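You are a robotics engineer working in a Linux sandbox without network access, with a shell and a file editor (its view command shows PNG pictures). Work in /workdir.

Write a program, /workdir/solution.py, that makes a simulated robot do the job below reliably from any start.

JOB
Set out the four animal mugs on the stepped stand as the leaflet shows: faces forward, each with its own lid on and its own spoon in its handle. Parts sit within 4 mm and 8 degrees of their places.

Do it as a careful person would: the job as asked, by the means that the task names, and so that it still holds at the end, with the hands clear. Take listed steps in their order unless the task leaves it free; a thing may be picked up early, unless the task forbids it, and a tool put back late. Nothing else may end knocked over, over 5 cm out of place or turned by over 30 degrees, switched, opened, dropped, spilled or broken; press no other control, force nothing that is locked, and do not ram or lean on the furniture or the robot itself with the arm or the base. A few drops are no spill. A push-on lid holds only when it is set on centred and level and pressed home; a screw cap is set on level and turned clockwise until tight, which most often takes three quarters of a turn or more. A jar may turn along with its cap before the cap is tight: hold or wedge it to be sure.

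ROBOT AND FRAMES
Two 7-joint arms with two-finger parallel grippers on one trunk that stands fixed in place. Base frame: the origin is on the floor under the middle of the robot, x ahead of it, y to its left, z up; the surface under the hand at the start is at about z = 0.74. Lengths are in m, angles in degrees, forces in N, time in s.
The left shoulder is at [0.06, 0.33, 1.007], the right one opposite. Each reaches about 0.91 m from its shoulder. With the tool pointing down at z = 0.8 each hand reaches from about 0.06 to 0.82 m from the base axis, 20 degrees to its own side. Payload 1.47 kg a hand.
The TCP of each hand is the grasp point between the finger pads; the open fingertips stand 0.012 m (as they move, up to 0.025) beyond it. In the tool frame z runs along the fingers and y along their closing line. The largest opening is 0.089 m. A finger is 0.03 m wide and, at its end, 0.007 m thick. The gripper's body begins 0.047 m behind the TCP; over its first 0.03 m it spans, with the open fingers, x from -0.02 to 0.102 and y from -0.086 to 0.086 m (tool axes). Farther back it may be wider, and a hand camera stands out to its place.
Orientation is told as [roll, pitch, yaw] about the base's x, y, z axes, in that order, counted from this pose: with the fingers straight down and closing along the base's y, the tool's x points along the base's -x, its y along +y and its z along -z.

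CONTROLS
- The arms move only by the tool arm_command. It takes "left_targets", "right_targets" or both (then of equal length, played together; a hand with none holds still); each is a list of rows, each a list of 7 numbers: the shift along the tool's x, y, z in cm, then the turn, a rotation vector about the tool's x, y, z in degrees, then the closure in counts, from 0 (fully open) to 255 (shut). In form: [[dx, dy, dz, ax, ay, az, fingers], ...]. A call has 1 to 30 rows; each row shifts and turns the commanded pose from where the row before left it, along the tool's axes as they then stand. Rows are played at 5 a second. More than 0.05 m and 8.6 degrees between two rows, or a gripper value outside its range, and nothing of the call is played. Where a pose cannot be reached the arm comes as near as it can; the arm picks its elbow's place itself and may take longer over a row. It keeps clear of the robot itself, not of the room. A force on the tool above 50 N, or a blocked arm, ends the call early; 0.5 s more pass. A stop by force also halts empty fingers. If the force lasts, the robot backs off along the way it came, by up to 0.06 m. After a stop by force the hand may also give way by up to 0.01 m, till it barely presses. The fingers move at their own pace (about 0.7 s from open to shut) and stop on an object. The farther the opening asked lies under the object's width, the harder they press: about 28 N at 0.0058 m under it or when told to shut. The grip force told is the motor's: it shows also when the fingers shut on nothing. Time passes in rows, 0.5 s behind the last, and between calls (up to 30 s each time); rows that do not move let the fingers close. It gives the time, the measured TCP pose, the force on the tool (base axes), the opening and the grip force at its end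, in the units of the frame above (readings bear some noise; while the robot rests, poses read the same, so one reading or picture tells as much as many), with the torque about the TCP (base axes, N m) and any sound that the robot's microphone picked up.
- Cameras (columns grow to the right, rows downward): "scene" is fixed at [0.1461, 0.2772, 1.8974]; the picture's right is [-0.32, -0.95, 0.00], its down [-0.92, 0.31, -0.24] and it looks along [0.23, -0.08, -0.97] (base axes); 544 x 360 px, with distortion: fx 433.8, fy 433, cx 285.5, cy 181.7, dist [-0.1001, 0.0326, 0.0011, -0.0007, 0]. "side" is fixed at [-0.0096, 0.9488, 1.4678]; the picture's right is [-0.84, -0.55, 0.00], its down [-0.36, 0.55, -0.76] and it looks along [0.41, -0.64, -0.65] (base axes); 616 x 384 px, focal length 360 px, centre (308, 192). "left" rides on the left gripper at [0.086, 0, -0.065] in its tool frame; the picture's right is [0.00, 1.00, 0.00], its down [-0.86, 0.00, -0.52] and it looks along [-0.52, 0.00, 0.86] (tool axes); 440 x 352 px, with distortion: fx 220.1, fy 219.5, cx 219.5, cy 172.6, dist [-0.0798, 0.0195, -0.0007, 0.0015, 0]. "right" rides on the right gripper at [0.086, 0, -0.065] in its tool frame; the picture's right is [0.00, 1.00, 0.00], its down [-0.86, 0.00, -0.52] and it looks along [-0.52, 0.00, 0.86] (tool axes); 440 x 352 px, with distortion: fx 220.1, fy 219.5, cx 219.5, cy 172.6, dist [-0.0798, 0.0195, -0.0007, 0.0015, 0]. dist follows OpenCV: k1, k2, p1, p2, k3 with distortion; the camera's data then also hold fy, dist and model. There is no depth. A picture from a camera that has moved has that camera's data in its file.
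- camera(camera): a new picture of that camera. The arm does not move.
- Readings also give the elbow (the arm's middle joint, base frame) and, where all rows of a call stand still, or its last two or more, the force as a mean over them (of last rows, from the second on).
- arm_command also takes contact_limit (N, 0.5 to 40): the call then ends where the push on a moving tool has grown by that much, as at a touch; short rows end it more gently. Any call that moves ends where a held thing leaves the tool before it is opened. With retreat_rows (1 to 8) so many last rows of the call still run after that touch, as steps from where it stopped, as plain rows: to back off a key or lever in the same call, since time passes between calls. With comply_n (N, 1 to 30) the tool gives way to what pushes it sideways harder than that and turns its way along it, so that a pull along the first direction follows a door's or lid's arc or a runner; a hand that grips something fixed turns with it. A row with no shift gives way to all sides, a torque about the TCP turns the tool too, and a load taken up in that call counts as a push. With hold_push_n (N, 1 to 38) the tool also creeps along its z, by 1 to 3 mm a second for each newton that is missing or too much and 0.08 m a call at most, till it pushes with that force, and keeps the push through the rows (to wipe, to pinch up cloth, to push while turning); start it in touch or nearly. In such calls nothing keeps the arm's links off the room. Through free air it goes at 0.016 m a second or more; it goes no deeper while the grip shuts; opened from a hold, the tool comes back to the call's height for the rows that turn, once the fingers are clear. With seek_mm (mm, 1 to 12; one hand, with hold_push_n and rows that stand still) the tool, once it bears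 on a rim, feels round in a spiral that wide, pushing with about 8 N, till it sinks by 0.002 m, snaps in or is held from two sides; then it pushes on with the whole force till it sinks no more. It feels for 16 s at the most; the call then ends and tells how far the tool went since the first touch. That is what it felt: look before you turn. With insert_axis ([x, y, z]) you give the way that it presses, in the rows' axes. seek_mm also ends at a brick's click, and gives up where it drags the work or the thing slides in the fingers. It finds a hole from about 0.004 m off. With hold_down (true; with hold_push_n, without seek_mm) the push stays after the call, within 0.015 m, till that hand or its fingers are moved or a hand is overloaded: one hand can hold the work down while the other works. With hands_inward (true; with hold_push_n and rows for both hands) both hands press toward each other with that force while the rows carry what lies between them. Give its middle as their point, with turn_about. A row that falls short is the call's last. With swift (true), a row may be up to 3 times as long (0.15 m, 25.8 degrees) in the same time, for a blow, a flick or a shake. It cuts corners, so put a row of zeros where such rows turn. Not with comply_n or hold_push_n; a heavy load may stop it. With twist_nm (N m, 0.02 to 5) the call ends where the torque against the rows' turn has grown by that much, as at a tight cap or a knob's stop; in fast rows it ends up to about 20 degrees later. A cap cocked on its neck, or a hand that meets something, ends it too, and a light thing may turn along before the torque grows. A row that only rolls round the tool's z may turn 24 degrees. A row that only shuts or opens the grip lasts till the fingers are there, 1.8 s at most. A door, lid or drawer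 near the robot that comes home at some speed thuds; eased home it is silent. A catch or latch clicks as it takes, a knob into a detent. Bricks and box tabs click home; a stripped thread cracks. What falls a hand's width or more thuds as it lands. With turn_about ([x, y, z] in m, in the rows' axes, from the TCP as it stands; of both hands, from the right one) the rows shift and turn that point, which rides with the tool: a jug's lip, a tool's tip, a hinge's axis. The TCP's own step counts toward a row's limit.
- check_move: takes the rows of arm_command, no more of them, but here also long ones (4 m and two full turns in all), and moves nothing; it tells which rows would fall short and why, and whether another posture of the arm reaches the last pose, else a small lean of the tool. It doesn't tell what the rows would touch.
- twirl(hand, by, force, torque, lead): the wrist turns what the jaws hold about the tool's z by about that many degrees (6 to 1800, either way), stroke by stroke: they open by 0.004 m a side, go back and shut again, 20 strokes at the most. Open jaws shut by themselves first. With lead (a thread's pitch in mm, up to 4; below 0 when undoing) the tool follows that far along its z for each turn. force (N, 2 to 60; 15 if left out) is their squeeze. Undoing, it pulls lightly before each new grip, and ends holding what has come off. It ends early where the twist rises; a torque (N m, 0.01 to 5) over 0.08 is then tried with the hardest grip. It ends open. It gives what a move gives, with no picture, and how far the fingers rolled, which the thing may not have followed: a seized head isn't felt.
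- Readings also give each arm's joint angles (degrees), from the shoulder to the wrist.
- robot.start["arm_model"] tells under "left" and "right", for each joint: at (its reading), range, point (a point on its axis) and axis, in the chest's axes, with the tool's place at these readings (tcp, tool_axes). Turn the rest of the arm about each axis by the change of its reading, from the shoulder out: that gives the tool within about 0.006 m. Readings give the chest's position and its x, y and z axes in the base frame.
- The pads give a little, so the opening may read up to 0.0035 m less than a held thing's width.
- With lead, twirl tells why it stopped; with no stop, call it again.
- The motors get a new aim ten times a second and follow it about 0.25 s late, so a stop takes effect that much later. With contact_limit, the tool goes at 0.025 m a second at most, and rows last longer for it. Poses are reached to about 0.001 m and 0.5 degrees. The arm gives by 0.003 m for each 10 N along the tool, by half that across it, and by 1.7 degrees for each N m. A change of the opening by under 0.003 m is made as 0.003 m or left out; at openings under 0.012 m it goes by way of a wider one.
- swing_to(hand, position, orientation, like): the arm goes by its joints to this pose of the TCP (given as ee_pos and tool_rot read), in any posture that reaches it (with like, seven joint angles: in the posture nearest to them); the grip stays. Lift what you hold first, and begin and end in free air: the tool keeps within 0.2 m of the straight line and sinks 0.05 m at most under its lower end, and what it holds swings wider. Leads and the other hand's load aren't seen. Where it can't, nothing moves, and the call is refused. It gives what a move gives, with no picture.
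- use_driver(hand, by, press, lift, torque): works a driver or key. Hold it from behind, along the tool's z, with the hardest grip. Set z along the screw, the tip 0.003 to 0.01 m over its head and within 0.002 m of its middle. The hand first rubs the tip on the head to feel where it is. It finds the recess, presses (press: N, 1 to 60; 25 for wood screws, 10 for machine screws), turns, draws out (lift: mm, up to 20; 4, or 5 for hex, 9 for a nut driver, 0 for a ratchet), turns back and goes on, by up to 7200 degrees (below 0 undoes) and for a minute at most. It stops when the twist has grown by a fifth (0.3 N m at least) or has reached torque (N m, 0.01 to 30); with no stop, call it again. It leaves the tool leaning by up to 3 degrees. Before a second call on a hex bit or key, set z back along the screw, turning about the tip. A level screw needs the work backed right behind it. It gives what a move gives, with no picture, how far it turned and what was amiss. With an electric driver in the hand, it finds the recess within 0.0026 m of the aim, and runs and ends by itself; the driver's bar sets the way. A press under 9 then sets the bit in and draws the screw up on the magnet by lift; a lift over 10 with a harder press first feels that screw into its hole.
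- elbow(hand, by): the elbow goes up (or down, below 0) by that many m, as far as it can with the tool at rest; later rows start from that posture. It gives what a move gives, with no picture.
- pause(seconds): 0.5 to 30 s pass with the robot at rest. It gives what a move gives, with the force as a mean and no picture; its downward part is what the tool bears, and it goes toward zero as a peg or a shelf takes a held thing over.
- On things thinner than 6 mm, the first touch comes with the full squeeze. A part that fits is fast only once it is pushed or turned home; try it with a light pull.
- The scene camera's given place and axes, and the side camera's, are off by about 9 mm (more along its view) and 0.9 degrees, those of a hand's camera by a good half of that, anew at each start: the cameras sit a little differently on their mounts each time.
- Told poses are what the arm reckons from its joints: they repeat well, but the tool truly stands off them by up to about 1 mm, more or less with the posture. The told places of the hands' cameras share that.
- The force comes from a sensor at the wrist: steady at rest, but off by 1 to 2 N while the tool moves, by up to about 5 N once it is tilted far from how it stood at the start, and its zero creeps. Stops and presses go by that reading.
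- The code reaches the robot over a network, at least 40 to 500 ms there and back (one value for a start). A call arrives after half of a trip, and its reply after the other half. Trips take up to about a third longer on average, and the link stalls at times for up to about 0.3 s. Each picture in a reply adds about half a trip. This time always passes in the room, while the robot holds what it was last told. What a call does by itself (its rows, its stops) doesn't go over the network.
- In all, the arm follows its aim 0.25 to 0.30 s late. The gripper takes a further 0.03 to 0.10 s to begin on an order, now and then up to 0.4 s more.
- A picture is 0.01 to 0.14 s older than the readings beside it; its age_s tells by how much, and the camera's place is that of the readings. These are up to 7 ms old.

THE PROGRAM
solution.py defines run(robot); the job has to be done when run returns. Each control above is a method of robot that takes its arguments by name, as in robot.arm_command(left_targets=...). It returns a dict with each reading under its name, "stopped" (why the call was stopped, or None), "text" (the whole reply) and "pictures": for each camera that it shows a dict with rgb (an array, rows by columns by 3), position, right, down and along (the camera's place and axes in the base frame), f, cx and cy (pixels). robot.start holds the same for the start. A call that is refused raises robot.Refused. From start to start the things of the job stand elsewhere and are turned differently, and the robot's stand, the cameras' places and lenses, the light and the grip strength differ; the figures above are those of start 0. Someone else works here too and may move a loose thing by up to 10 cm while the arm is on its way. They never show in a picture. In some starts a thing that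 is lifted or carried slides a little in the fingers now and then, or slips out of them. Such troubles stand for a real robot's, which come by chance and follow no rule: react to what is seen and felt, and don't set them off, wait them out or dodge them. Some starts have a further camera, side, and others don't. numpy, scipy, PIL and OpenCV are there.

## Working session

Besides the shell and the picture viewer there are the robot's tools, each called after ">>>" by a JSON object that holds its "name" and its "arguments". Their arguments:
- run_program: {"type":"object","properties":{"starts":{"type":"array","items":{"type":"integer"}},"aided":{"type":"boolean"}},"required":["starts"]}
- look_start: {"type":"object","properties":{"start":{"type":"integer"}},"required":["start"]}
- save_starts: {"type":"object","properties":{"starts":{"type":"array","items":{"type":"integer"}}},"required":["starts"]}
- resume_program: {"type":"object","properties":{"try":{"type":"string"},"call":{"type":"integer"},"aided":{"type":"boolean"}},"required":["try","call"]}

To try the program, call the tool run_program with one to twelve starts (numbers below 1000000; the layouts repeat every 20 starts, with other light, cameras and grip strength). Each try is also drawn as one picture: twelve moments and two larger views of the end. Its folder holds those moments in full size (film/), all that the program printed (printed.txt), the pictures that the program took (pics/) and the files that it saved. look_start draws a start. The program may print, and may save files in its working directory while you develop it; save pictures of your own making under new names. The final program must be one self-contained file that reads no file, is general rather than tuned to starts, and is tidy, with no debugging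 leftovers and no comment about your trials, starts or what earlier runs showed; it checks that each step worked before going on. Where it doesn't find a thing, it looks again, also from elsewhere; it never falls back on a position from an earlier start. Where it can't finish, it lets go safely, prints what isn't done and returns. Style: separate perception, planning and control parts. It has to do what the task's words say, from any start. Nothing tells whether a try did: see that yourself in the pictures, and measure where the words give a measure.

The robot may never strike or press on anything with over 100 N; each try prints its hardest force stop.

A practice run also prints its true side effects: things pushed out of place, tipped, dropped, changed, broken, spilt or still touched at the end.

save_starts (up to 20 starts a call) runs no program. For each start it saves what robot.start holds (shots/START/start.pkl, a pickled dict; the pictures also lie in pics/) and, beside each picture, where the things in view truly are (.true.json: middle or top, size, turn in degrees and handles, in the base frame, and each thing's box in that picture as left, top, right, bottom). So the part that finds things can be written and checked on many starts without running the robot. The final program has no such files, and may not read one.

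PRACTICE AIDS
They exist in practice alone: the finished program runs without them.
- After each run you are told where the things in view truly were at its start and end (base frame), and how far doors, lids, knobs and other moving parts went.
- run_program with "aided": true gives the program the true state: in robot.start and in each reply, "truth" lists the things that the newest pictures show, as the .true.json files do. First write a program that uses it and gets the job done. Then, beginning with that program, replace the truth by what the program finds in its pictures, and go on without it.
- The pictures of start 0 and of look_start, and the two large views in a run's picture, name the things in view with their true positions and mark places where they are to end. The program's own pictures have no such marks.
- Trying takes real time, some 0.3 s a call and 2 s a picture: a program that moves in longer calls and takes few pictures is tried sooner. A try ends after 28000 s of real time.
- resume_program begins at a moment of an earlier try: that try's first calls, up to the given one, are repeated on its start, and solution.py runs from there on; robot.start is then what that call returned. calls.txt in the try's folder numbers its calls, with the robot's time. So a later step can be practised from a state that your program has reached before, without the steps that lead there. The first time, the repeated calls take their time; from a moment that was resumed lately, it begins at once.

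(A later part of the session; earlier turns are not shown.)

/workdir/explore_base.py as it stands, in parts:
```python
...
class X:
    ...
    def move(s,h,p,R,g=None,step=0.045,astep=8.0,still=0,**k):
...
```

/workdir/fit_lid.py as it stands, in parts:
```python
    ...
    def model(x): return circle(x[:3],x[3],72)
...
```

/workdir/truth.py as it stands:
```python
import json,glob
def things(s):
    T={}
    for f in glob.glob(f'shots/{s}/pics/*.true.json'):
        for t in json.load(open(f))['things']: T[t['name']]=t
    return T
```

View /workdir/v/a.png

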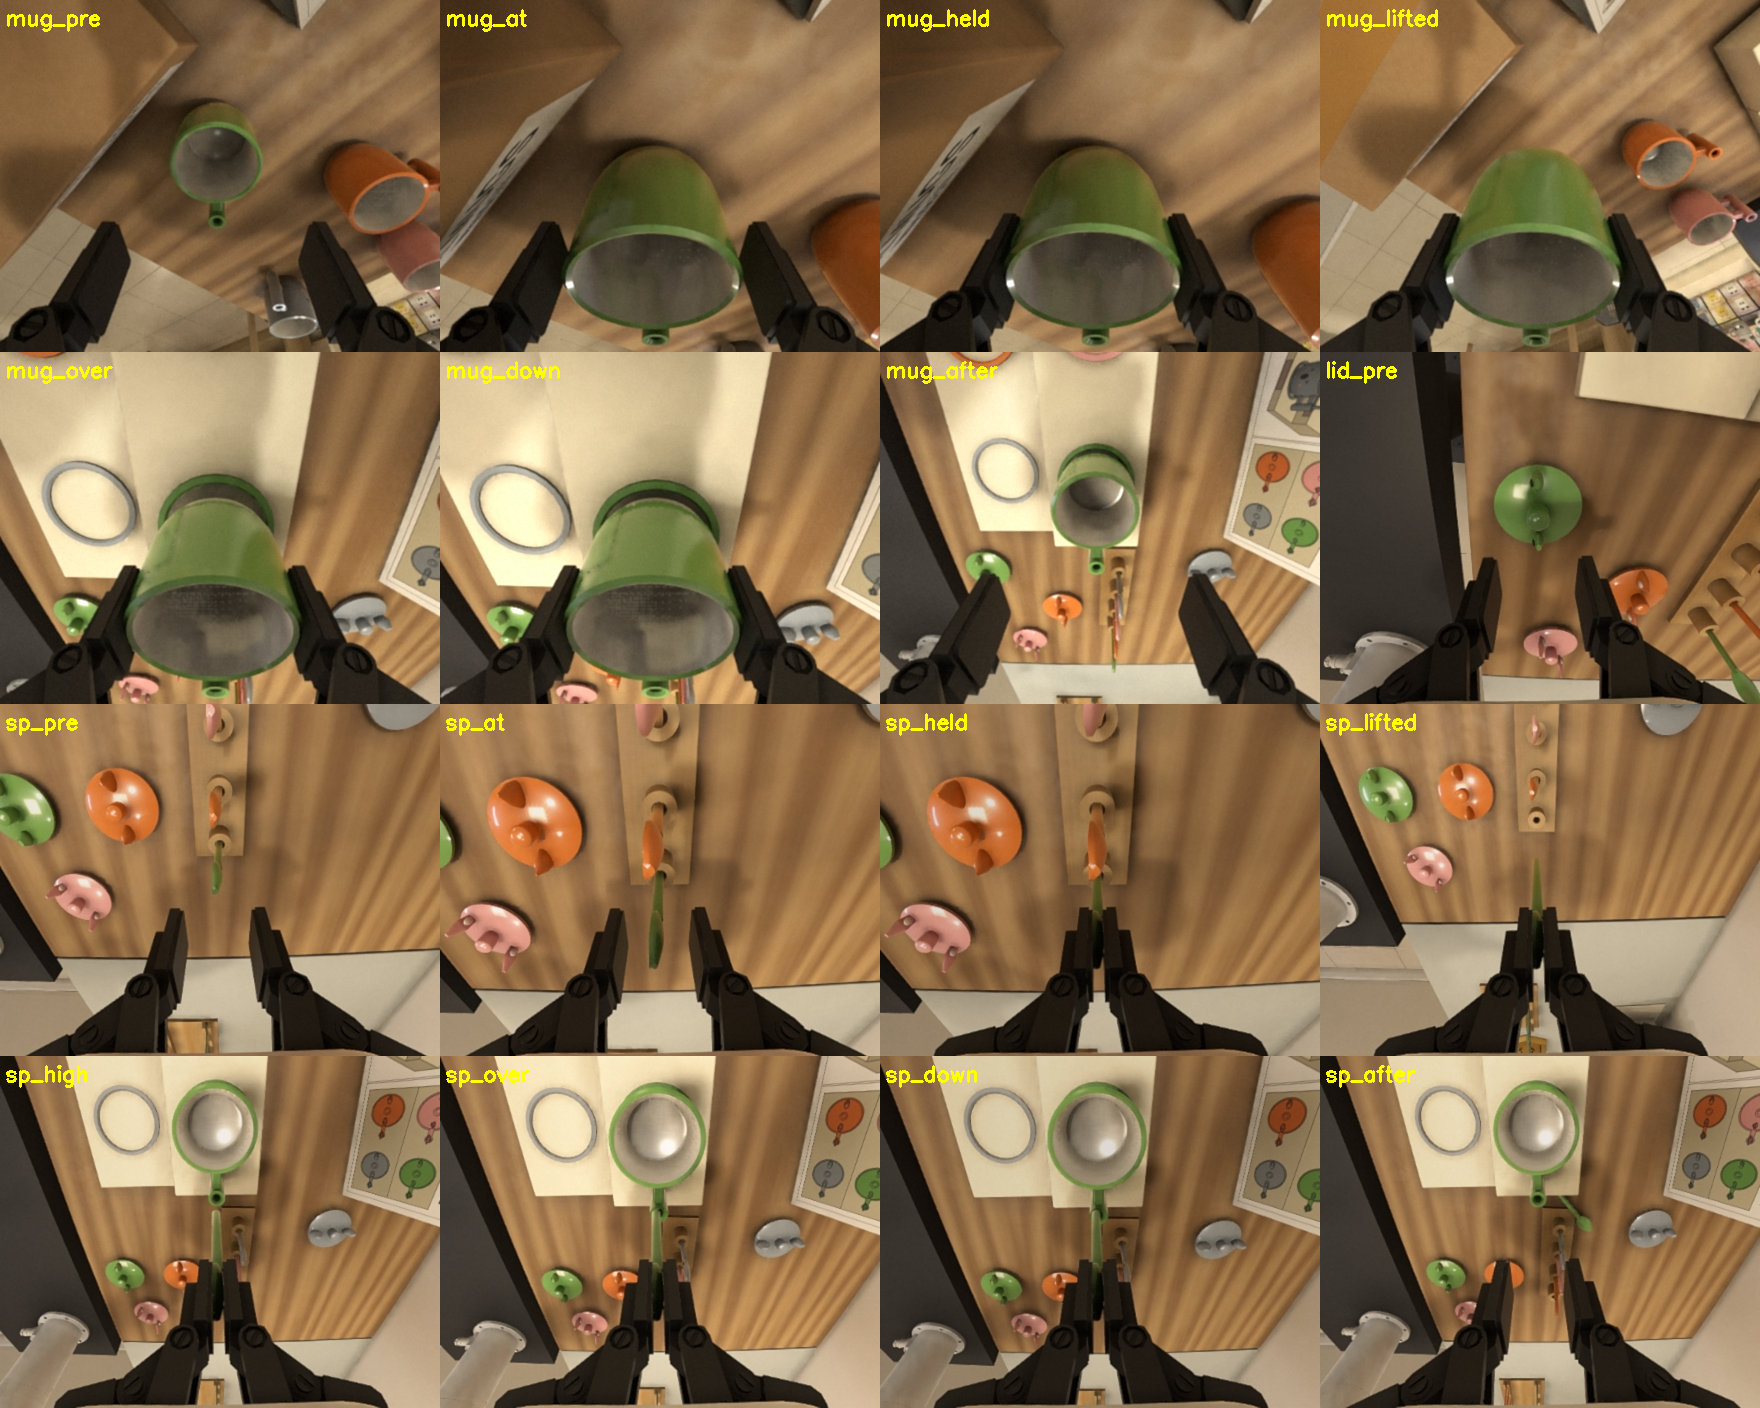

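```bash
mkdir -p /workdir/src && cd /workdir/src && cat > a_geometry.py <<'E'
"""Set out four animal mugs, with their lids and spoons, on the stepped stand.

Parts: geometry (poses, shapes, the display), perception (models fitted to the
hand cameras' pictures), planning (reach, clearance, grasps), control (the
hands) and the job that ties them together. Units are metres and radians.
"""
import itertools
from dataclasses import dataclass, field

import cv2
import numpy as np
from scipy.ndimage import gaussian_filter1d
from scipy.optimize import least_squares, linear_sum_assignment
from scipy.spatial.transform import Rotation

# =============================================================================
# Geometry
# =============================================================================

DEG = np.pi / 180
UP = np.array([0.0, 0.0, 1.0])


def shift(x=0.0, y=0.0, z=0.0):
    pose = np.eye(4)
    pose[:3, 3] = x, y, z
    return pose


def turn(x=0.0, y=0.0, z=0.0):
    """The pose that turns by the given rotation vector."""
    pose = np.eye(4)
    pose[:3, :3] = cv2.Rodrigues(np.array([x, y, z], float))[0]
    return pose


def upright(x, y, z, yaw):
    return shift(x, y, z) @ turn(z=yaw)


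def nudge(step):
    """The pose of a six-vector: shift, then rotation vector."""
    return shift(*step[:3]) @ turn(*step[3:])


def inverse(pose):
    return np.linalg.inv(pose)


def carry(pose, points):
    """Points given in the frame of a pose (or of a stack of poses), in its parent frame."""
    return points @ np.swapaxes(pose[..., :3, :3], -1, -2) + (
        pose[..., None, :3, 3] if np.ndim(points) > 1 else pose[..., :3, 3])


def rotvec_of(pose):
    return Rotation.from_matrix(pose[..., :3, :3]).as_rotvec()


def yaw_of(pose):
    return np.arctan2(pose[1, 0] - pose[0, 1], pose[0, 0] + pose[1, 1])


def tilt_of(pose):
    return np.arccos(np.clip(pose[2, 2], -1, 1))


def apart(a, b):
    """Distance and angle between two poses."""
    between = inverse(a) @ b
    return np.linalg.norm(between[:3, 3]), np.linalg.norm(rotvec_of(between))


def blend(a, b, fractions):
    """Poses on the straight way from a to b."""
    axis = rotvec_of(inverse(a) @ b)
    return np.array([shift(*(f * (b - a)[:3, 3])) @ a @ turn(*(f * axis)) for f in fractions])


def wrap(angle):
    return (angle + np.pi) % (2 * np.pi) - np.pi


def unit(vectors):
    return vectors / np.maximum(np.linalg.norm(vectors, axis=-1, keepdims=True), 1e-12)


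def grid(*axes):
    return np.stack(np.meshgrid(*axes, indexing="ij"), -1).reshape(-1, len(axes))


def circle(x, y, z, radius, count):
    angles = np.arange(count) * 2 * np.pi / count
    return np.c_[x + radius * np.cos(angles), y + radius * np.sin(angles), np.full(count, z)]


# A part's frame has its origin under its middle, x to the viewer's right (where
# the handle is) and its face toward -y. The stand's frame is laid out alike.
TABLE = 0.74
ANIMALS = ("frog", "bunny", "koala", "fox")  # in the leaflet's order: upper step first
RINGS = {"bunny": (-0.095, 0.060, 0.062), "frog": (0.060, 0.060, 0.062),
         "fox": (-0.095, -0.055, 0.022), "koala": (0.060, -0.055, 0.022)}
RING_RADIUS = 0.039
STAND_HALF = (0.15, 0.115)
STEP_HEIGHTS = (0.022, 0.062)
MUG_HEIGHT, MUG_RADIUS, MUG_BORE = 0.072, 0.0368, 0.0328
TUBE_X, TUBE_TOP, TUBE_RADIUS, TUBE_BORE = 0.064, 0.068, 0.0085, 0.0053
LID_RADIUS, LID_EDGE, LID_SEAT = 0.0389, 0.0115, 0.064
KNOB_RADIUS, KNOB_TOP = 0.0085, 0.037
SPOON_LENGTH, SPOON_SEAT = 0.110, 0.012
SOCKET_FLOOR, SOCKET_TOP, SOCKET_PITCH = 0.008, 0.036, 0.052
LEAFLET_SIZE, LEAFLET_LEAN = (0.42, 0.305), 29.8 * DEG
CARTON_SIZE = (0.26, 0.17, 0.12)


def slab(x, y, z, rounding=0.0, frame=np.eye(4)):
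    """A solid over the given spans whose upright edges are rounded."""
    spans = np.array([x, y, z], float)
    return frame @ shift(*spans.mean(1)), np.diff(spans)[:, 0] / 2, rounding


def drum(radius, z, x=0.0):
    return slab((x - radius, x + radius), (-radius, radius), z, radius)


SOLIDS = {
    "mug": [drum(MUG_RADIUS, (0, MUG_HEIGHT)),
            slab((0.03, TUBE_X + TUBE_RADIUS), (-TUBE_RADIUS, TUBE_RADIUS), (0.01, TUBE_TOP), 0.008)],
    "lid": [drum(LID_RADIUS, (0.006, 0.015)), drum(KNOB_RADIUS, (0, KNOB_TOP)),
            slab((0.02, 0.04), (-0.005, 0.005), (0.012, 0.042), 0.004),
            slab((-0.04, -0.02), (-0.005, 0.005), (0.012, 0.042), 0.004)],
    "spoon": [drum(0.0035, (0, 0.08)), slab((-0.012, 0.012), (-0.004, 0.004), (0.075, SPOON_LENGTH))],
    "stand": [slab((-0.15, 0.15), (-0.115, 0.115), (0, STEP_HEIGHTS[0])),
              slab((-0.15, 0.15), (0, 0.115), (0, STEP_HEIGHTS[1]))],
    "block": [slab((-0.105, 0.105), (-0.028, 0.028), (0, 0.014)),
              slab((-0.09, 0.09), (-0.012, 0.012), (0, SOCKET_TOP), 0.012)],
    "leaflet": [slab((-0.215, 0.215), (-0.005, 0.2), (0, LEAFLET_SIZE[1]), 0, turn(x=-LEAFLET_LEAN))],
    "carton": [slab((-0.135, 0.135), (0, CARTON_SIZE[1]), (0, CARTON_SIZE[2]))],
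}


@dataclass(eq=False)
class Thing:
    kind: str
    animal: str = None
    pose: np.ndarray = None  # None while its place is unknown

    def __str__(self):
        return f"{self.animal} {self.kind}" if self.animal else self.kind


class World:
    """What is known of the things on the table."""

    def __init__(self):
        self.parts = [Thing(kind, animal) for kind in ("mug", "lid", "spoon") for animal in ANIMALS]
        self.stand, self.block = Thing("stand"), Thing("block")
        self.leaflet, self.carton = Thing("leaflet"), Thing("carton")
        self.things = self.parts + [self.stand, self.block, self.leaflet, self.carton]

    def part(self, kind, animal):
        return next(p for p in self.parts if (p.kind, p.animal) == (kind, animal))

    def known(self, without=()):
        return [t for t in self.things if t.pose is not None and t not in without]

    def base_of(self, part):
        """The thing that a part is set on."""
        return self.stand if part.kind == "mug" else self.part("mug", part.animal)

    def goal_of(self, part):
        seat = {"mug": RINGS[part.animal], "lid": (0, 0, LID_SEAT), "spoon": (TUBE_X, 0, SPOON_SEAT)}
        return self.base_of(part).pose @ shift(*seat[part.kind])


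class Setback(Exception):
    """A step did not work out; the job looks again and makes a new plan."""


# The hand. FINGERS_DOWN is the tool's orientation at roll, pitch and yaw zero.
FINGERS_DOWN = np.diag([-1.0, 1.0, -1.0, 1.0])
CAMERA_TILT = 31.1 * DEG
CAMERA_ON_TOOL = shift(0.086, 0, -0.065) @ turn(y=-CAMERA_TILT) @ turn(z=90 * DEG)
WIDE_OPEN = 0.0889


def tip_reach(opening):
    """How far the fingertips stand beyond the TCP; they swing out as they close."""
    return np.sqrt(0.055 ** 2 - (0.035465 - (WIDE_OPEN - opening) / 2) ** 2) - 0.030039
E
cat > c_planning.py <<'E'


# =============================================================================
# Planning
# =============================================================================

class Arm:
    """Kinematics of one arm, solved with the upper arm's roll held at zero."""

    def __init__(self, model, chest):
        self.zero = np.radians(model["at"])
        self.limits = np.radians(model["range"]) + np.array([6, -6]) * DEG
        self.limits[3, 0] = 32 * DEG  # the elbow stays bent, so that short moves stay precise
        self.points = np.array(model["point"]) + chest
        self.axes = unit(np.array(model["axis"], float))
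        self.cross = np.array([np.cross(np.eye(3), axis) for axis in self.axes])
        self.tool = shift(*(np.array(model["tcp"]) + chest))
        self.tool[:3, :3] = Rotation.from_matrix(np.array(model["tool_axes"]).T).as_matrix()
        self.shoulder = self.points[0]
        self.sense = np.sign(self.axes[0, 2])

    def forward(self, joints):
        """Tool poses, and each joint's point and axis, for rows of joint angles."""
        moved = np.tile(np.eye(4), (len(joints), 1, 1))
        points, axes = [], []
        for j, (point, axis, cross) in enumerate(zip(self.points, self.axes, self.cross)):
            points.append(carry(moved, point))
            axes.append(moved[:, :3, :3] @ axis)
            angle = (joints[:, j] - self.zero[j])[:, None, None]
            step = np.tile(np.eye(4), (len(joints), 1, 1))
            step[:, :3, :3] += np.sin(angle) * cross + (1 - np.cos(angle)) * (cross @ cross)
            step[:, :3, 3] = point - step[:, :3, :3] @ point
            moved = moved @ step
        return moved @ self.tool, np.stack(points, 1), np.stack(axes, 1)

    def solve(self, poses, seed=None):
        """Joint angles for a stack of tool poses, and which of them are within reach."""
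        joints = np.zeros((len(poses), 7))
        if seed is None:
            wrist = carry(poses, np.array([0, 0, -0.247])) - self.shoulder
            bearing = np.arctan2(wrist[:, 1], wrist[:, 0])
            yaw = np.arctan2(-poses[:, 0, 1], poses[:, 1, 1])
            joints[:] = 0, 0.2, 0, 1.9, 0, 1.1, 0
            joints[:, 0] = self.sense * bearing
            joints[:, 6] = self.sense * wrap(np.pi - yaw + bearing)
        else:
            joints[:] = seed
        miss = np.ones(len(poses))
        busy = np.arange(len(poses))
        for _ in range(25):
            tool, points, axes = self.forward(joints[busy])
            error = np.c_[poses[busy, :3, 3] - tool[:, :3, 3],
                          0.3 * rotvec_of(poses[busy] @ inverse(tool))]
            miss[busy] = np.linalg.norm(error, axis=1)
            rates = np.concatenate([np.cross(axes, tool[:, None, :3, 3] - points), 0.3 * axes], 2)
            rates[:, 2] = 0
            normal = rates.transpose(0, 2, 1) @ rates + 1e-4 * np.eye(6)
            step = (rates @ np.linalg.solve(normal, error[..., None]))[..., 0]
            joints[busy] += step / np.maximum(1, np.abs(step).max(1, keepdims=True) / 0.4)
            busy = busy[miss[busy] > 1e-4]
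            if not len(busy):
                break
        if seed is None:
            joints[:, 6] = wrap(joints[:, 6])
        return joints, (miss < 5e-4) & self.allows(joints)

    def allows(self, joints):
        within = ((joints > self.limits[:, 0]) & (joints < self.limits[:, 1])).all(1)
        unfolded = (joints[:, 3] < 166 * DEG) & (joints[:, 5] > 8 * DEG) & (np.abs(joints[:, 4]) < 95 * DEG)
        return within & unfolded


def hand_points(opening):
    """Points on the hand in the tool frame: the fingers and the bulk behind them."""
    tip, half = tip_reach(opening), opening / 2
    outline = [(0, 0), (0.007, 0), (0, -0.012), (0.008, -0.012), (0, -0.024), (0.011, -0.024), (0, -0.037),
               (0.014, -0.035), (0.023, -0.043), (0.032, -0.051), (0.042, -0.059), (0.042, -0.075),
               (0.016, -0.055)]
    fingers = [(x, side * (half + y), tip + z)
               for y, z in outline for x in (-0.015, -0.005, 0.005, 0.015) for side in (-1, 1)]
    palm = grid((-0.03, 0, 0.03), (-0.04, -0.02, 0, 0.02, 0.04), (-0.06,))
    camera = grid((0.045, 0.064, 0.083, 0.102), (-0.024, -0.008, 0.008, 0.024), (-0.047, -0.09))
    wrist = [circle(0, 0, z, 0.055, 10) for z in (-0.09, -0.12, -0.16, -0.2, -0.25)]
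    return np.vstack([fingers, palm, camera, *wrist])


def solid_points(kind):
    """Points on the outside of a part, in its frame."""
    points = []
    for frame, half, rounding in SOLIDS[kind]:
        around = circle(0, 0, 0, 1, 16 if half[0] > 0.02 else 8)
        around[:, :2] = np.sign(np.round(around[:, :2], 6)) * (half[:2] - rounding) + around[:, :2] * rounding
        levels = np.linspace(-half[2], half[2], 2 + int(half[2] / 0.012))
        points += [carry(frame, around + z * UP) for z in levels]
    return np.vstack(points)


def clearance(points, things, table=True):
    """For each set of points (the last but one axis), its distance from the things and the table."""
    gap = np.minimum(points[..., 2] - TABLE if table else np.ones(points.shape[:-1]), 0.06)
    for thing in things:
        for frame, half, rounding in SOLIDS[thing.kind]:
            pose = thing.pose @ frame
            near = ((points - pose[:3, 3]) ** 2).sum(-1) < (np.linalg.norm(half) + 0.06) ** 2
            over = np.abs((points[near] - pose[:3, 3]) @ pose[:3, :3]) - half
            flat = over[:, :2] + rounding
            flat = np.linalg.norm(np.maximum(flat, 0), axis=1) + np.minimum(flat.max(1), 0) - rounding
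            both = np.c_[flat, over[:, 2]]
            gap[near] = np.minimum(gap[near], np.linalg.norm(np.maximum(both, 0), axis=1)
                                   + np.minimum(both.max(1), 0))
    return gap.min(-1)


@dataclass(frozen=True)
class Handling:
    """How a kind of part is handled."""
    width: float  # between the pads
    opening: float  # of the fingers on the way in and out
    stand_off: float  # above the grasp, where the hand looks before it goes in
    hover: float  # above the goal, where it looks before it sets the part down


HANDLING = {"mug": Handling(0.073, WIDE_OPEN, 0.07, 0.03),
            "lid": Handling(0.017, 0.040, 0.06, 0.04),
            "spoon": Handling(0.0063, 0.028, 0.06, 0.085)}


@dataclass(eq=False)
class Grasp:
    tool: np.ndarray  # the tool's pose in the part's frame
    cost: float


def grasps_of(kind):
    """The ways to take a part: a spot on it is brought to a spot on the pads."""
    def grasp(height, yaw, lean, pad, cost):
        tool = shift(z=height) @ turn(z=yaw * DEG) @ turn(y=lean * DEG) @ FINGERS_DOWN @ shift(*-np.array(pad))
        return Grasp(tool, cost + abs(lean) / 12)

    tip = tip_reach(HANDLING[kind].width)
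    leans = (0, -12, 12, -24, 24, -36, 36)
    if kind == "mug":
        return [grasp(0.060, yaw + side, lean, (0, 0, 0), 0.5 * (side == 0) + abs(yaw) / 60)
                for yaw in range(-50, 51, 10) for side in (180, 0) for lean in leans]
    if kind == "lid":
        return [grasp(0.030, yaw + side, lean, (lean / 6000, 0, tip - 0.008), abs(yaw) / 12)
                for yaw in (0, -12, 12) for side in (180, 0) for lean in leans]
    return [grasp(0.095, side, lean, (0, 0, tip - 0.012), 0.3 * (side == 180))
            for side in (180, 0) for lean in leans + (-6, 6, -18, 18, -30, 30, -44, 44)]


@dataclass
class Transfer:
    side: str
    grasp: Grasp
    goal: np.ndarray
    cost: float


def look_pose(target, yaw, elevation, distance):
    """The tool pose whose camera looks along yaw, down by elevation, at the target."""
    camera = turn(z=yaw) @ turn(y=elevation + CAMERA_TILT - 90 * DEG) @ FINGERS_DOWN @ CAMERA_ON_TOOL
    return shift(*target) @ camera @ shift(z=-distance) @ inverse(CAMERA_ON_TOOL)


class Planner:
    TRAVEL_GAP = 0.022
    GRASP_GAP = 0.003

    def __init__(self, world, arms):
        self.world, self.arms = world, arms

    def rate(self, side, part, grasps, pose, rise):
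        """What each grasp costs with the part at a pose and up to `rise` above it; inf if it is no good."""
        arm = self.arms[side]
        tools = pose @ np.array([g.tool for g in grasps])
        low, good = arm.solve(tools)
        high, reached = arm.solve(shift(z=rise) @ tools, low)
        good &= reached
        cost = np.full(len(grasps), np.inf)
        if good.any():
            handling, others = HANDLING[part.kind], self.world.known([part])
            gap = 1.0
            for opening, heights in ((handling.opening, np.linspace(0, rise, 4)), (handling.width, (0,))):
                for z in heights:
                    gap = np.minimum(gap, clearance(carry(shift(z=z) @ tools[good], hand_points(opening)), others))
            stretch = np.maximum(0, 1 - np.minimum(low, high)[good, 3] / (55 * DEG))
            wound = np.maximum(0, np.abs(low[good, 6]) / (150 * DEG) - 1)
            cramped = np.maximum(0, 1 - gap / 0.015)
            cost[good] = np.where(gap > self.GRASP_GAP, 5 * stretch + 8 * wound + 5 * cramped ** 2, np.inf)
        return cost

    def rate_pick(self, side, part, grasps, pose):
        return self.rate(side, part, grasps, pose, HANDLING[part.kind].stand_off + 0.02)

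    def rate_place(self, side, part, grasps, pose):
        return self.rate(side, part, grasps, pose, HANDLING[part.kind].hover + 0.015)

    def transfer(self, part, goal, prefer=None):
        """The best way to bring a part to its goal, or else to a spot from where that can be done."""
        grasps = grasps_of(part.kind)
        own = np.array([g.cost for g in grasps])
        picks = {s: own + self.rate_pick(s, part, grasps, part.pose) for s in self.arms}
        places = {s: self.rate_place(s, part, grasps, goal) for s in self.arms}
        options = [Transfer(s, grasps[i], goal, picks[s][i] + places[s][i] - 1.0 * (s == prefer))
                   for s in self.arms for i in [np.argmin(picks[s] + places[s])]]
        best = min(options, key=lambda option: option.cost)
        if not np.isfinite(best.cost) and part.kind != "spoon":
            best = self.relay(part, grasps, picks, {s: own + places[s] for s in self.arms}) or best
        if not np.isfinite(best.cost):
            raise Setback(f"no way to bring the {part} to its place")
        return best

    def free_spots(self, part):
        """Spots amid the things, and so on the table, with room for a part."""
        others = self.world.known([part])
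        corners = np.array([t.pose[:2, 3] for t in self.world.known()], np.float32)
        outline = cv2.convexHull(corners)
        spots = grid(*(np.arange(lo, hi, 0.03) for lo, hi in zip(corners.min(0), corners.max(0))), [TABLE])
        spots = spots[[cv2.pointPolygonTest(outline, (float(x), float(y)), False) > 0 for x, y, _ in spots]]
        room = np.vstack([circle(0, 0, z, r, 12) for z in (0.012, 0.06) for r in (0.015, 0.045)])
        return spots[clearance(spots[:, None] + room, others, table=False) > 0.03]

    def relay(self, part, grasps, picks, places):
        """A transfer to a spot on the table from where one of the arms can finish."""
        spots = self.free_spots(part)
        options = []
        for first, second in itertools.product(self.arms, repeat=2):
            ins = [i for i in np.argsort(picks[first])[:4] if np.isfinite(picks[first][i])]
            outs = [i for i in np.argsort(places[second])[:4] if np.isfinite(places[second][i])]
            if not (ins and outs):
                continue
            strain = sum(np.abs(np.linalg.norm((spots - self.arms[s].shoulder)[:, :2], axis=1) - 0.45)
                         for s in (first, second))
            for spot, yaw in itertools.product(spots[np.argsort(strain)[:12:3]], np.arange(6) * 60 * DEG):
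                pose = upright(*spot, yaw)
                down = picks[first][ins] + self.rate_place(first, part, [grasps[i] for i in ins], pose)
                on = places[second][outs] + self.rate_pick(second, part, [grasps[i] for i in outs], pose)
                options.append(Transfer(first, grasps[ins[np.argmin(down)]], pose, down.min() + on.min()))
        return min(options, key=lambda option: option.cost, default=None)

    def viewpoint(self, side, target, yaw, elevation, distance, slack=40 * DEG):
        """A free pose within reach that looks at the target about as wished, or None."""
        changes = grid(np.linspace(-slack, slack, 9), np.array([0, 10, 20, -10, -20]) * DEG, (0, 0.04, 0.09, 0.15))
        poses = np.array([look_pose(target, yaw + a, elevation + e, distance + d) for a, e, d in changes])
        good = self.arms[side].solve(poses)[1]
        good[good] = clearance(carry(poses[good], hand_points(WIDE_OPEN)), self.world.known()) > 0.03
        cost = np.where(good, np.abs(changes) @ (1, 2, 6), np.inf)
        return poses[np.argmin(cost)] if good.any() else None

    def route(self, side, start, joints, goal, points, without=()):
        """A low, clear way: straight up, swings by the joints, straight down to the goal.

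        Returns the tool poses at its corners, each with the joints that it is swung to
        or None for a straight move.
        """
        arm, things = self.arms[side], self.world.known(without)
        goal_joints, reached = arm.solve(goal[None])
        if not reached[0]:
            raise Setback(f"the {side} arm cannot reach that pose")

        def gap_of(poses):
            return clearance(carry(poses, points), things).min()

        def exits(pose, seed):
            """Poses above a pose, to or from which a straight move is clear."""
            inward = unit((arm.shoulder - pose[:3, 3]) * (1, 1, 0))
            steps = grid((0, 0.02, 0.04, 0.06, 0.09, 0.12, 0.16, 0.2, 0.25, 0.3), (0, 0.3, -0.3))
            poses = np.array([shift(*(z * (UP + k * inward))) @ pose for z, k in steps])
            solved, good = arm.solve(poses, seed)
            least = min(gap_of(pose[None]) - 0.001, 0.012)
            found = {}
            for (z, _), via, angles in zip(steps[good], poses[good], solved[good]):
                if z not in found and gap_of(blend(pose, via, np.linspace(0, 1, 2 + int(z / 0.02)))) > least:
                    found[z] = z, via, angles
            return list(found.values()) or [(0.0, pose, seed)]

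        def swing(a, b):
            count = 3 + int(np.abs((b - a) * (1, 1, 1, 1, 0.4, 0.4, 0.25)).max() / 0.035)
            return arm.forward(np.linspace(a, b, count))[0]

        best = None
        pairs = itertools.product(exits(start, joints), exits(goal, goal_joints[0]))
        for out, into in sorted(pairs, key=lambda pair: pair[0][0] + pair[1][0]):
            gap = gap_of(swing(out[2], into[2]))
            if best is None or gap > best[0]:
                best = gap, [out, into]
            if gap > self.TRAVEL_GAP:
                break
        gap, (out, into) = best
        stops = [out[2], into[2]]
        if gap < self.TRAVEL_GAP:
            for lean, bend in ((-15, 115), (-35, 125)):
                between = (out[2] + into[2]) / 2
                between[1:6] = np.array([lean, 0, bend, 0, 180 + lean - bend]) * DEG
                detour = min(gap_of(swing(out[2], between)), gap_of(swing(between, into[2])))
                if detour > gap:
                    gap, stops = detour, [out[2], between, into[2]]
        if gap < 0.008:
            raise Setback(f"no clear way for the {side} hand")
        corners = [(out[1], None)] if out[0] else []
        for a, b in zip(stops, stops[1:]):
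            legs = np.linspace(a, b, 2 + int(np.abs(b - a)[:4].max() / (70 * DEG)))[1:]
            corners += zip(arm.forward(legs)[0], legs)
        corners[-1] = into[1], into[2]
        return corners + ([(goal, None)] if into[0] else [])
E
cd /workdir && cat > truthworld.py <<'E'
# development helpers: truth -> poses
NAMES={'pink china spoon':('spoon','bunny'),'green china spoon':('spoon','frog'),'orange china spoon':('spoon','fox'),'grey china spoon':('spoon','koala'),
 'stepped mug stand':('stand',None),'spoon block':('block',None),'mug display leaflet':('leaflet',None)}
for _a in ANIMALS:
    for _k in ('mug','lid'): NAMES[f'{_a} {_k}']=(_k,_a)
def truth_pose(t):
    kind=NAMES[t['name']][0]; c=t['centre']; T=upright(c[0],c[1],t['foot_top_z'][0],t['yaw']*DEG)
    if kind=='mug': T=T@shift(x=-0.018)
    if kind=='leaflet': T=T@shift(y=-0.0965)
    return T
def truth_poses(things): return {NAMES[t['name']]:truth_pose(t) for t in things if t['name'] in NAMES}
E
cat > t_plan.py <<'E'
import pickle,time,sys
for f in ['src/a_geometry.py','src/c_planning.py','truthworld.py']: exec(compile(open(f).read(),f,'exec'))
from truth import things
for s in map(int,sys.argv[1:]):
    S=pickle.load(open(f'shots/{s}/start.pkl','rb')); P=truth_poses(things(s).values())
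    W=World()
    for t in W.things: t.pose=P.get((t.kind,t.animal))
    arms={h:Arm(S['arm_model'][h],np.array(S['chest position'])) for h in('left','right')}
    pl=Planner(W,arms); out=[]; t0=time.time()
    for part in W.parts:
        for k in range(3):
            goal=W.goal_of(part)
            try: tr=pl.transfer(part,goal)
            except Setback as e: out.append(f'{part}:FAIL'); part.pose=goal; break
            g=tr.grasp.tool@FINGERS_DOWN; e=Rotation.from_matrix(g[:3,:3]).as_euler('xyz',degrees=True)
            H=HANDLING[part.kind]; a=shift(z=0.02)@part.pose@tr.grasp.tool; b=shift(z=H.hover)@tr.goal@tr.grasp.tool
            pts=np.vstack([hand_points(H.width),carry(inverse(tr.grasp.tool),solid_points(part.kind))])
            try:
                r=pl.route(tr.side,a,arms[tr.side].solve(a[None])[0][0],b,pts,[part]); rs=f'{len(r)}h{max(c[0][2,3] for c in r):.2f}'
            except Setback as ex: rs='NOROUTE'
            out.append(f"{part.animal[:3]}{part.kind[0]}:{tr.side[0]}{e[2]:.0f}/{e[1]:.0f}({tr.cost:.1f},{rs})"+('' if tr.goal is goal else 'RELAY'))
            part.pose=tr.goal
            if tr.goal is goal: break
    print(s,f'{time.time()-t0:.0f}s',' '.join(out),flush=True)
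E
export OMP_NUM_THREADS=1; (python3 t_plan.py 0 1 2 3 4 5 6 7 8 9 > /tmp/p1.txt 2>&1 &); python3 t_plan.py 10 11 12 13 14 15 16 17 18 19 > /tmp/p2.txt 2>&1; sleep 3; cat /tmp/p1.txt /tmp/p2.txt
```

```text
0 8s from:l180/0(0.0,2h0.91) bunm:l-170/0(0.2,3h0.93) koam:l130/0(0.9,4h1.05) foxm:l-140/-12(2.4,3h0.97) frol:l180/0(0.0,3h1.01) bunl:l0/0(0.0,3h1.01) koal:r0/0(0.0,3h1.03) foxl:l180/0(0.0,3h0.95) fros:l0/0(0.8,3h1.03) buns:l0/0(0.8,3h1.05) koas:l180/0(1.1,3h0.99) foxs:l0/0(0.8,3h1.09)
1 7s from:l160/0(0.3,3h0.91) bunm:l-130/-12(1.8,3h0.93) koam:l130/0(0.9,4h1.01) foxm:l130/0(0.9,3h0.97) frol:l180/0(0.0,3h0.99) bunl:l180/0(0.0,3h0.98) koal:l180/0(0.0,3h0.95) foxl:l180/12(2.0,2h0.91) fros:l180/0(1.1,3h1.03) buns:l180/0(1.1,3h1.03) koas:l0/0(1.0,3h1.01) foxs:l0/0(0.8,3h0.99)
2 8s from:l180/0(0.0,4h0.91) bunm:l180/-12(1.0,3h0.93) koam:l130/0(0.9,4h0.97) foxm:l-140/-12(2.4,3h0.97) frol:l180/0(0.0,3h1.01) bunl:l180/0(0.0,3h0.97) koal:l180/0(0.0,3h0.97) foxl:l180/0(0.0,3h0.95) fros:r0/0(0.8,3h1.03) buns:l0/0(0.8,3h1.03) koas:l0/0(0.8,3h0.99) foxs:r0/0(0.8,3h1.09)
3 9s from:l180/0(0.0,2h0.91) bunm:l180/24(2.0,3h0.93) koam:l130/0(0.9,4h0.97) foxm:l130/0(0.9,3h0.97) frol:l180/0(0.0,3h1.01) bunl:l180/0(0.0,3h0.97) koal:l180/0(0.0,2h0.91) foxl:l180/0(0.0,4h0.97) fros:l0/0(0.8,3h1.03) buns:l0/0(0.8,3h1.05) koas:l180/0(1.1,3h0.99) foxs:l0/0(0.8,3h1.06)
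4 8s from:l180/0(0.0,2h0.91) bunm:l-160/0(0.3,3h0.91) koam:l-130/0(0.9,4h1.01) foxm:l130/0(0.9,3h0.94) frol:l180/0(0.0,3h0.99) bunl:l0/0(0.0,3h0.99) koal:l180/0(0.0,3h0.95) foxl:l180/0(0.0,3h1.00) fros:r0/0(0.8,3h1.03) buns:l0/0(0.8,3h1.07) koas:l180/0(1.1,3h0.99) foxs:l0/0(0.8,3h1.13)
5 8s from:l-170/0(0.3,3h0.91) bunm:l-160/0(0.3,3h0.91) koam:l130/0(0.9,3h0.89) foxm:l130/0(0.9,3h0.89) frol:l180/0(0.7,3h1.01) bunl:l0/-12(2.6,3h0.97) koal:l0/0(0.4,4h1.00) foxl:l0/0(0.0,3h1.03) fros:l0/0(0.8,3h1.05) buns:l0/0(0.8,3h1.03) koas:l0/0(0.8,3h1.04) foxs:l0/0(0.8,3h1.13)
6 7s from:l-150/0(0.5,3h0.91) bunm:l180/0(0.0,3h0.93) koam:l130/0(0.9,3h1.01) foxm:l-130/0(0.9,3h0.97) frol:l180/0(0.0,3h0.97) bunl:l180/0(0.0,2h0.95) koal:l180/0(0.0,3h0.97) foxl:l180/0(0.0,3h0.93) fros:l180/18(3.8,3h1.03) buns:l180/6(1.8,4h1.04) koas:l180/0(1.1,3h0.99) foxs:r0/-12(2.3,3h0.99)
7 9s from:l180/0(0.0,2h0.91) bunm:l170/0(0.2,2h0.89) koam:l130/0(0.9,3h0.97) foxm:l130/0(0.9,3h0.97) frol:l180/0(0.0,3h1.01) bunl:l180/0(0.0,3h1.04) koal:l180/0(0.0,3h0.95) foxl:l180/0(0.0,3h1.07) fros:r0/0(0.8,3h1.03) buns:l0/0(0.8,3h1.03) koas:l180/0(1.1,3h0.99) foxs:l0/0(0.8,3h1.09)
8 7s from:l180/0(0.0,2h0.89) bunm:l180/0(0.0,3h0.91) koam:l-130/0(0.9,3h0.89) foxm:l-140/0(1.3,3h0.89) frol:l180/0(0.0,3h0.97) bunl:l180/0(0.0,3h0.97) koal:l180/0(0.0,3h0.93) foxl:r180/0(0.0,2h0.93) fros:l0/0(0.8,4h1.08) buns:l0/0(0.8,3h1.03) koas:l0/0(0.8,3h1.01) foxs:l0/0(0.8,3h1.01)
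9 8s from:l-170/0(0.2,3h0.91) bunm:l150/-24(2.5,3h0.95) koam:l130/0(0.9,3h0.89) foxm:l130/0(0.9,3h0.89) frol:l0/0(0.0,3h1.01) bunl:l0/0(0.2,2h0.95) koal:l0/0(0.0,3h1.03) foxl:l0/0(0.0,3h1.03) fros:l0/0(0.8,3h1.05) buns:l0/0(0.8,3h1.03) koas:l0/0(0.8,3h1.04) foxs:l0/0(0.8,3h1.13)
10 7s from:l180/24(2.0,2h0.94) bunm:l180/0(0.0,2h0.89) koam:l130/0(0.9,3h0.97) foxm:l130/0(0.9,3h0.97) frol:l180/0(0.0,2h0.95) bunl:l0/0(1.0,3h1.07) koal:r180/0(0.0,3h0.95) foxl:l180/0(0.0,3h1.03) frog spoon:FAIL buns:l0/-30(4.6,3h1.02) koas:l0/-18(2.7,3h0.99) foxs:l180/44(6.6,3h1.08)
11 8s from:l170/0(0.3,2h0.89) bunm:l180/12(1.1,2h0.91) koam:l130/0(0.9,4h0.97) foxm:l-130/0(0.9,3h0.89) frol:l180/0(0.0,3h1.01) bunl:l180/0(0.0,3h0.99) koal:l180/0(0.0,3h0.93) foxl:l180/0(0.0,3h0.97) fros:r0/0(0.8,3h1.03) buns:l0/0(0.8,3h1.03) koas:l180/0(1.1,3h0.99) foxs:r0/0(0.8,3h1.13)
12 8s from:l-160/0(0.3,2h0.91) bunm:l180/0(0.0,3h0.93) koam:l130/0(0.9,4h1.05) foxm:l130/12(1.9,3h1.01) frol:l180/0(0.0,3h0.99) bunl:l180/0(0.0,3h0.97) koal:l180/0(0.0,3h0.93) foxl:l180/0(0.0,3h1.00) fros:l0/0(0.8,3h1.03) buns:l0/0(0.8,3h1.03) koas:l0/0(0.8,3h0.99) foxs:l0/0(0.8,3h1.09)
13 8s from:l180/0(0.0,2h0.91) bunm:l180/0(0.0,3h0.91) koam:l130/0(0.9,3h1.01) foxm:l130/0(0.9,3h0.98) frol:l180/0(0.0,3h0.97) bunl:r180/0(0.0,3h0.95) koal:l0/0(0.0,3h0.95) foxl:l180/0(0.0,2h0.91) fros:l180/18(3.3,3h1.03) buns:r0/-6(1.2,3h1.03) koas:l0/0(0.9,3h0.99) foxs:r0/0(0.8,3h0.99)
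14 9s from:l180/0(0.0,2h0.91) bunm:l170/12(1.2,3h0.93) koam:l130/0(0.9,3h0.98) foxm:l130/0(0.9,3h0.97) frol:l180/0(0.0,3h0.99) bunl:l180/0(0.7,3h0.97) koal:l180/0(0.0,3h0.93) foxl:l180/0(0.0,3h1.00) fros:r0/0(0.8,3h1.03) buns:l0/0(0.8,3h1.13) koas:l0/0(0.8,3h0.99) foxs:l0/0(0.8,4h1.06)
15 8s from:l180/0(0.0,2h0.91) bunm:l-130/-12(1.8,3h0.91) koam:l130/0(0.9,4h1.01) foxm:l130/0(0.9,3h0.98) frol:l180/0(1.0,3h0.95) bunl:l180/0(0.2,3h0.97) koal:l180/0(0.0,3h0.93) foxl:l0/0(0.1,2h0.91) fros:l180/0(1.1,3h1.03) buns:l180/0(1.1,3h1.03) koas:r0/0(0.8,3h0.99) foxs:r0/0(0.8,3h0.99)
16 8s from:l180/0(0.0,3h0.91) bunm:l170/0(0.3,2h0.89) koam:l130/0(0.9,3h0.98) foxm:l130/12(2.0,3h0.97) frol:l180/0(0.0,3h0.97) bunl:l180/0(0.0,3h1.07) koal:l180/0(0.0,3h0.92) foxl:l180/0(0.0,3h0.95) fros:l0/0(0.8,3h1.05) buns:l0/0(0.8,3h1.03) koas:l0/0(0.8,3h0.99) foxs:l0/0(0.8,3h1.09)
17 9s from:l180/0(0.0,3h1.01) bunm:l180/0(0.0,3h0.93) koam:l130/0(0.9,3h0.97) foxm:l-130/0(0.9,3h0.97) frol:r0/0(1.3,3h0.95) bunl:l180/0(0.0,3h0.99) koal:l180/0(0.0,3h0.93) foxl:l180/0(0.0,4h1.00) fros:r0/0(0.8,3h1.03) buns:l0/0(0.8,3h1.03) koas:l180/0(1.1,3h0.99) foxs:l0/-6(1.2,4h1.06)
18 8s from:l160/0(0.5,2h0.89) bunm:l180/0(0.0,3h0.91) koam:l130/0(0.9,4h0.97) foxm:l130/12(2.0,3h1.01) frol:l180/0(0.0,2h0.95) bunl:l180/0(0.0,3h1.01) koal:l180/0(0.0,3h0.93) foxl:r0/0(0.0,3h1.07) fros:r0/0(0.8,3h1.03) buns:l0/0(0.8,3h1.05) koas:l180/0(1.1,3h0.99) foxs:l0/0(0.8,3h1.03)
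19 9s from:l180/0(0.0,2h0.91) bunm:l180/0(0.0,3h0.91) koam:l130/0(0.9,4h0.97) foxm:l130/0(0.9,3h0.97) frol:l180/0(0.0,3h1.01) bunl:l180/0(0.0,3h1.01) koal:l180/0(0.0,3h0.97) foxl:l0/0(0.0,3h1.00) fros:r0/0(0.8,3h1.03) buns:l0/0(0.8,3h1.03) koas:l0/0(0.8,3h1.08) foxs:l0/0(0.8,3h1.09)
```

```bash
cd /workdir && cat > t1.py <<'E'
import pickle,time,sys
for f in ['src/a_geometry.py','src/c_planning.py','truthworld.py']: exec(compile(open(f).read(),f,'exec'))
from truth import things
np.set_printoptions(precision=3,suppress=True,linewidth=200)
s=10
S=pickle.load(open(f'shots/{s}/start.pkl','rb')); P=truth_poses(things(s).values())
W=World()
for t in W.things: t.pose=P.get((t.kind,t.animal))
arms={h:Arm(S['arm_model'][h],np.array(S['chest position'])) for h in('left','right')}
pl=Planner(W,arms)
for p in W.parts[:8]: p.pose=W.goal_of(p)
G=grasps_of('spoon')[:15]
leans=np.array([0, -12, 12, -24, 24, -36, 36,-6, 6, -18, 18, -30, 30, -44, 44]); o=np.argsort(leans); print(leans[o])
G=[G[i] for i in o]
for part in W.parts[8:]:
  print(part,part.pose[:3,3],W.goal_of(part)[:3,3])
  for h in arms:
    for nm,T,rs in(('pick',part.pose,(0.0,0.04,0.08)),('place',W.goal_of(part),(0,0.07,0.1))):
        for r in rs:
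            c=pl.rate(h,part,G,T,r)
            if np.isfinite(c).any(): print(' ',h,nm,r,' '.join('  - ' if not np.isfinite(v) else f'{v:4.1f}' for v in c))
A=arms['right']
for j4 in (15,20,23,26,32,40,55):
    T,p,a=A.forward(np.radians([[0,40,0,j4,0,90,0]])); print(j4,np.linalg.norm(p[0,5]-p[0,0]))
E
python3 t1.py
```

```text
[-44 -36 -30 -24 -18 -12  -6   0   6  12  18  24  30  36  44]
frog spoon [ 0.75  -0.187  0.748] [0.614 0.076 0.814]
  left place 0  3.2  2.4  2.1  1.9  1.7  1.4  1.1  0.8  0.7  0.7  0.6  1.0  1.6  2.0  2.2
  left place 0.07   -   3.9  2.9  2.0  1.7  1.4  1.1  0.8  0.7  0.7  0.6  1.0  1.6  2.0  2.2
  left place 0.1   -    -   3.9  2.8  1.8  1.4  1.1  0.8  0.7  0.7  0.6  1.0  1.6  2.0  2.2
  right pick 0.0   -    -    -    -   1.9  1.4  1.0  0.8  0.7  0.6  0.6  0.7  0.8  1.1  1.6
  right pick 0.04   -    -    -    -    -    -   1.9  1.5  1.3  1.2  1.2  1.2  1.3  1.5  1.9
  right place 0  1.9  2.2  2.1  1.9  1.7  1.4  1.1  1.3   -    -    -    -    -    -    - 
  right place 0.07  1.9  2.2  2.1  1.9  1.7  1.4  1.9   -    -    -    -    -    -    -    - 
  right place 0.1  1.9  2.2  2.1  1.9  1.7  1.8   -    -    -    -    -    -    -    -    - 
bunny spoon [ 0.722 -0.087  0.748] [0.619 0.231 0.814]
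  left pick 0.0   -    -    -    -    -    -    -    -    -    -    -   0.9  0.0  0.1  0.2
  left pick 0.04   -    -    -    -    -    -    -    -    -    -    -   1.3  0.1  0.1  0.2
  left pick 0.08   -    -    -    -    -    -    -    -    -    -    -    -   0.5  0.1  0.2
  left place 0   -    -   3.0  1.9  1.7  1.4  1.1  0.8  0.7  0.7  0.6  1.0  1.6  2.0  2.2
  left place 0.07   -    -   3.0  1.9  1.7  1.4  1.1  0.8  0.7  0.7  0.6  1.0  1.6  2.0  2.2
  left place 0.1   -    -   3.0  1.9  1.7  1.4  1.1  0.8  0.7  0.7  0.6  1.0  1.6  2.0  2.2
  right pick 0.0  4.5  4.1  3.9  3.6  1.1  0.7  0.7  0.9  1.1  1.4  1.9   -    -    -    - 
  right pick 0.04  4.8  4.5  4.3  4.1  1.6  1.3  1.4  1.6  1.9   -    -    -    -    -    - 
  right place 0   -    -   4.2   -    -    -    -    -    -    -    -    -    -    -    - 
koala spoon [ 0.708 -0.037  0.748] [0.499 0.08  0.774]
  left pick 0.0   -    -    -    -    -    -    -    -    -   0.9  0.0  0.0  0.0  0.0  0.0
  left pick 0.04   -    -    -    -    -    -    -    -    -   1.5  0.1  0.0  0.0  0.0  0.0
  left pick 0.08   -    -    -    -    -    -    -    -    -    -   0.6  0.0  0.0  0.0  0.0
  left place 0  1.9  2.2  2.1  1.9  1.7  1.4  1.1  0.8  0.7  0.7  0.6  1.0  1.6  2.0  2.2
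  left place 0.07  1.9  2.2  2.1  1.9  1.7  1.4  1.1  0.8  0.7  0.7  0.6  1.0  1.6  2.0  2.2
  left place 0.1  1.9  2.2  2.1  1.9  1.7  1.4  1.1  0.8  0.7  0.7  0.6  1.0  1.6  2.0  2.2
  right pick 0.0  4.0  3.7  3.6  3.4  1.1  0.8  1.1  1.4   -    -    -    -    -    -    - 
  right pick 0.04  4.2  4.0  4.0  3.9  1.6  1.5  1.9   -    -    -    -    -    -    -    - 
  right pick 0.08  4.7  4.6  4.7  4.8   -    -    -    -    -    -    -    -    -    -    - 
  right place 0  1.9  2.2  2.1  1.9  1.7  1.4  1.1  0.8  0.7  0.7  0.6  1.0  2.7   -    - 
  right place 0.07  1.9  2.2  2.1  1.9  1.7  1.4  1.1  0.8  0.7  0.7  0.6  2.0   -    -    - 
  right place 0.1  1.9  2.2  2.1  1.9  1.7  1.4  1.1  0.8  0.7  0.7  0.9  3.1   -    -    - 
fox spoon [ 0.736 -0.137  0.748] [0.504 0.235 0.774]
  left pick 0.0   -    -    -    -    -    -    -    -    -    -    -    -    -   1.5  0.5
  left pick 0.04   -    -    -    -    -    -    -    -    -    -    -    -    -   1.8  0.6
  left pick 0.08   -    -    -    -    -    -    -    -    -    -    -    -    -    -   0.7
  left place 0   -    -   3.0  1.9  1.7  1.4  1.1  0.8  0.7  0.7  0.6  1.0  1.6  2.0  2.2
  left place 0.07   -    -   3.0  1.9  1.7  1.4  1.1  0.8  0.7  0.7  0.6  1.0  1.6  2.0  2.2
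  left place 0.1   -    -   3.0  1.9  1.7  1.4  1.1  0.8  0.7  0.7  0.6  1.0  1.6  2.0  2.2
  right pick 0.0   -    -   1.6  1.3  1.0  0.8  0.7  0.7  0.7  0.8  1.0  1.2  1.6   -    - 
  right pick 0.04   -    -    -   2.0  1.7  1.5  1.4  1.4  1.4  1.5  1.7  2.0   -    -    - 
  right place 0   -    -   3.0  1.9  1.7  1.4  1.6   -    -    -    -    -    -    -    - 
  right place 0.07   -    -   3.0  1.9  1.7  1.5   -    -    -    -    -    -    -    -    - 
  right place 0.1   -    -   3.0  1.9  1.7  2.1   -    -    -    -    -    -    -    -    - 
15 0.6472143122988816
20 0.6485418731871875
23 0.6487499205766746
26 0.6485163603967152
32 0.6467253793719093
40 0.6416004895748981
55 0.6236578595251357
```

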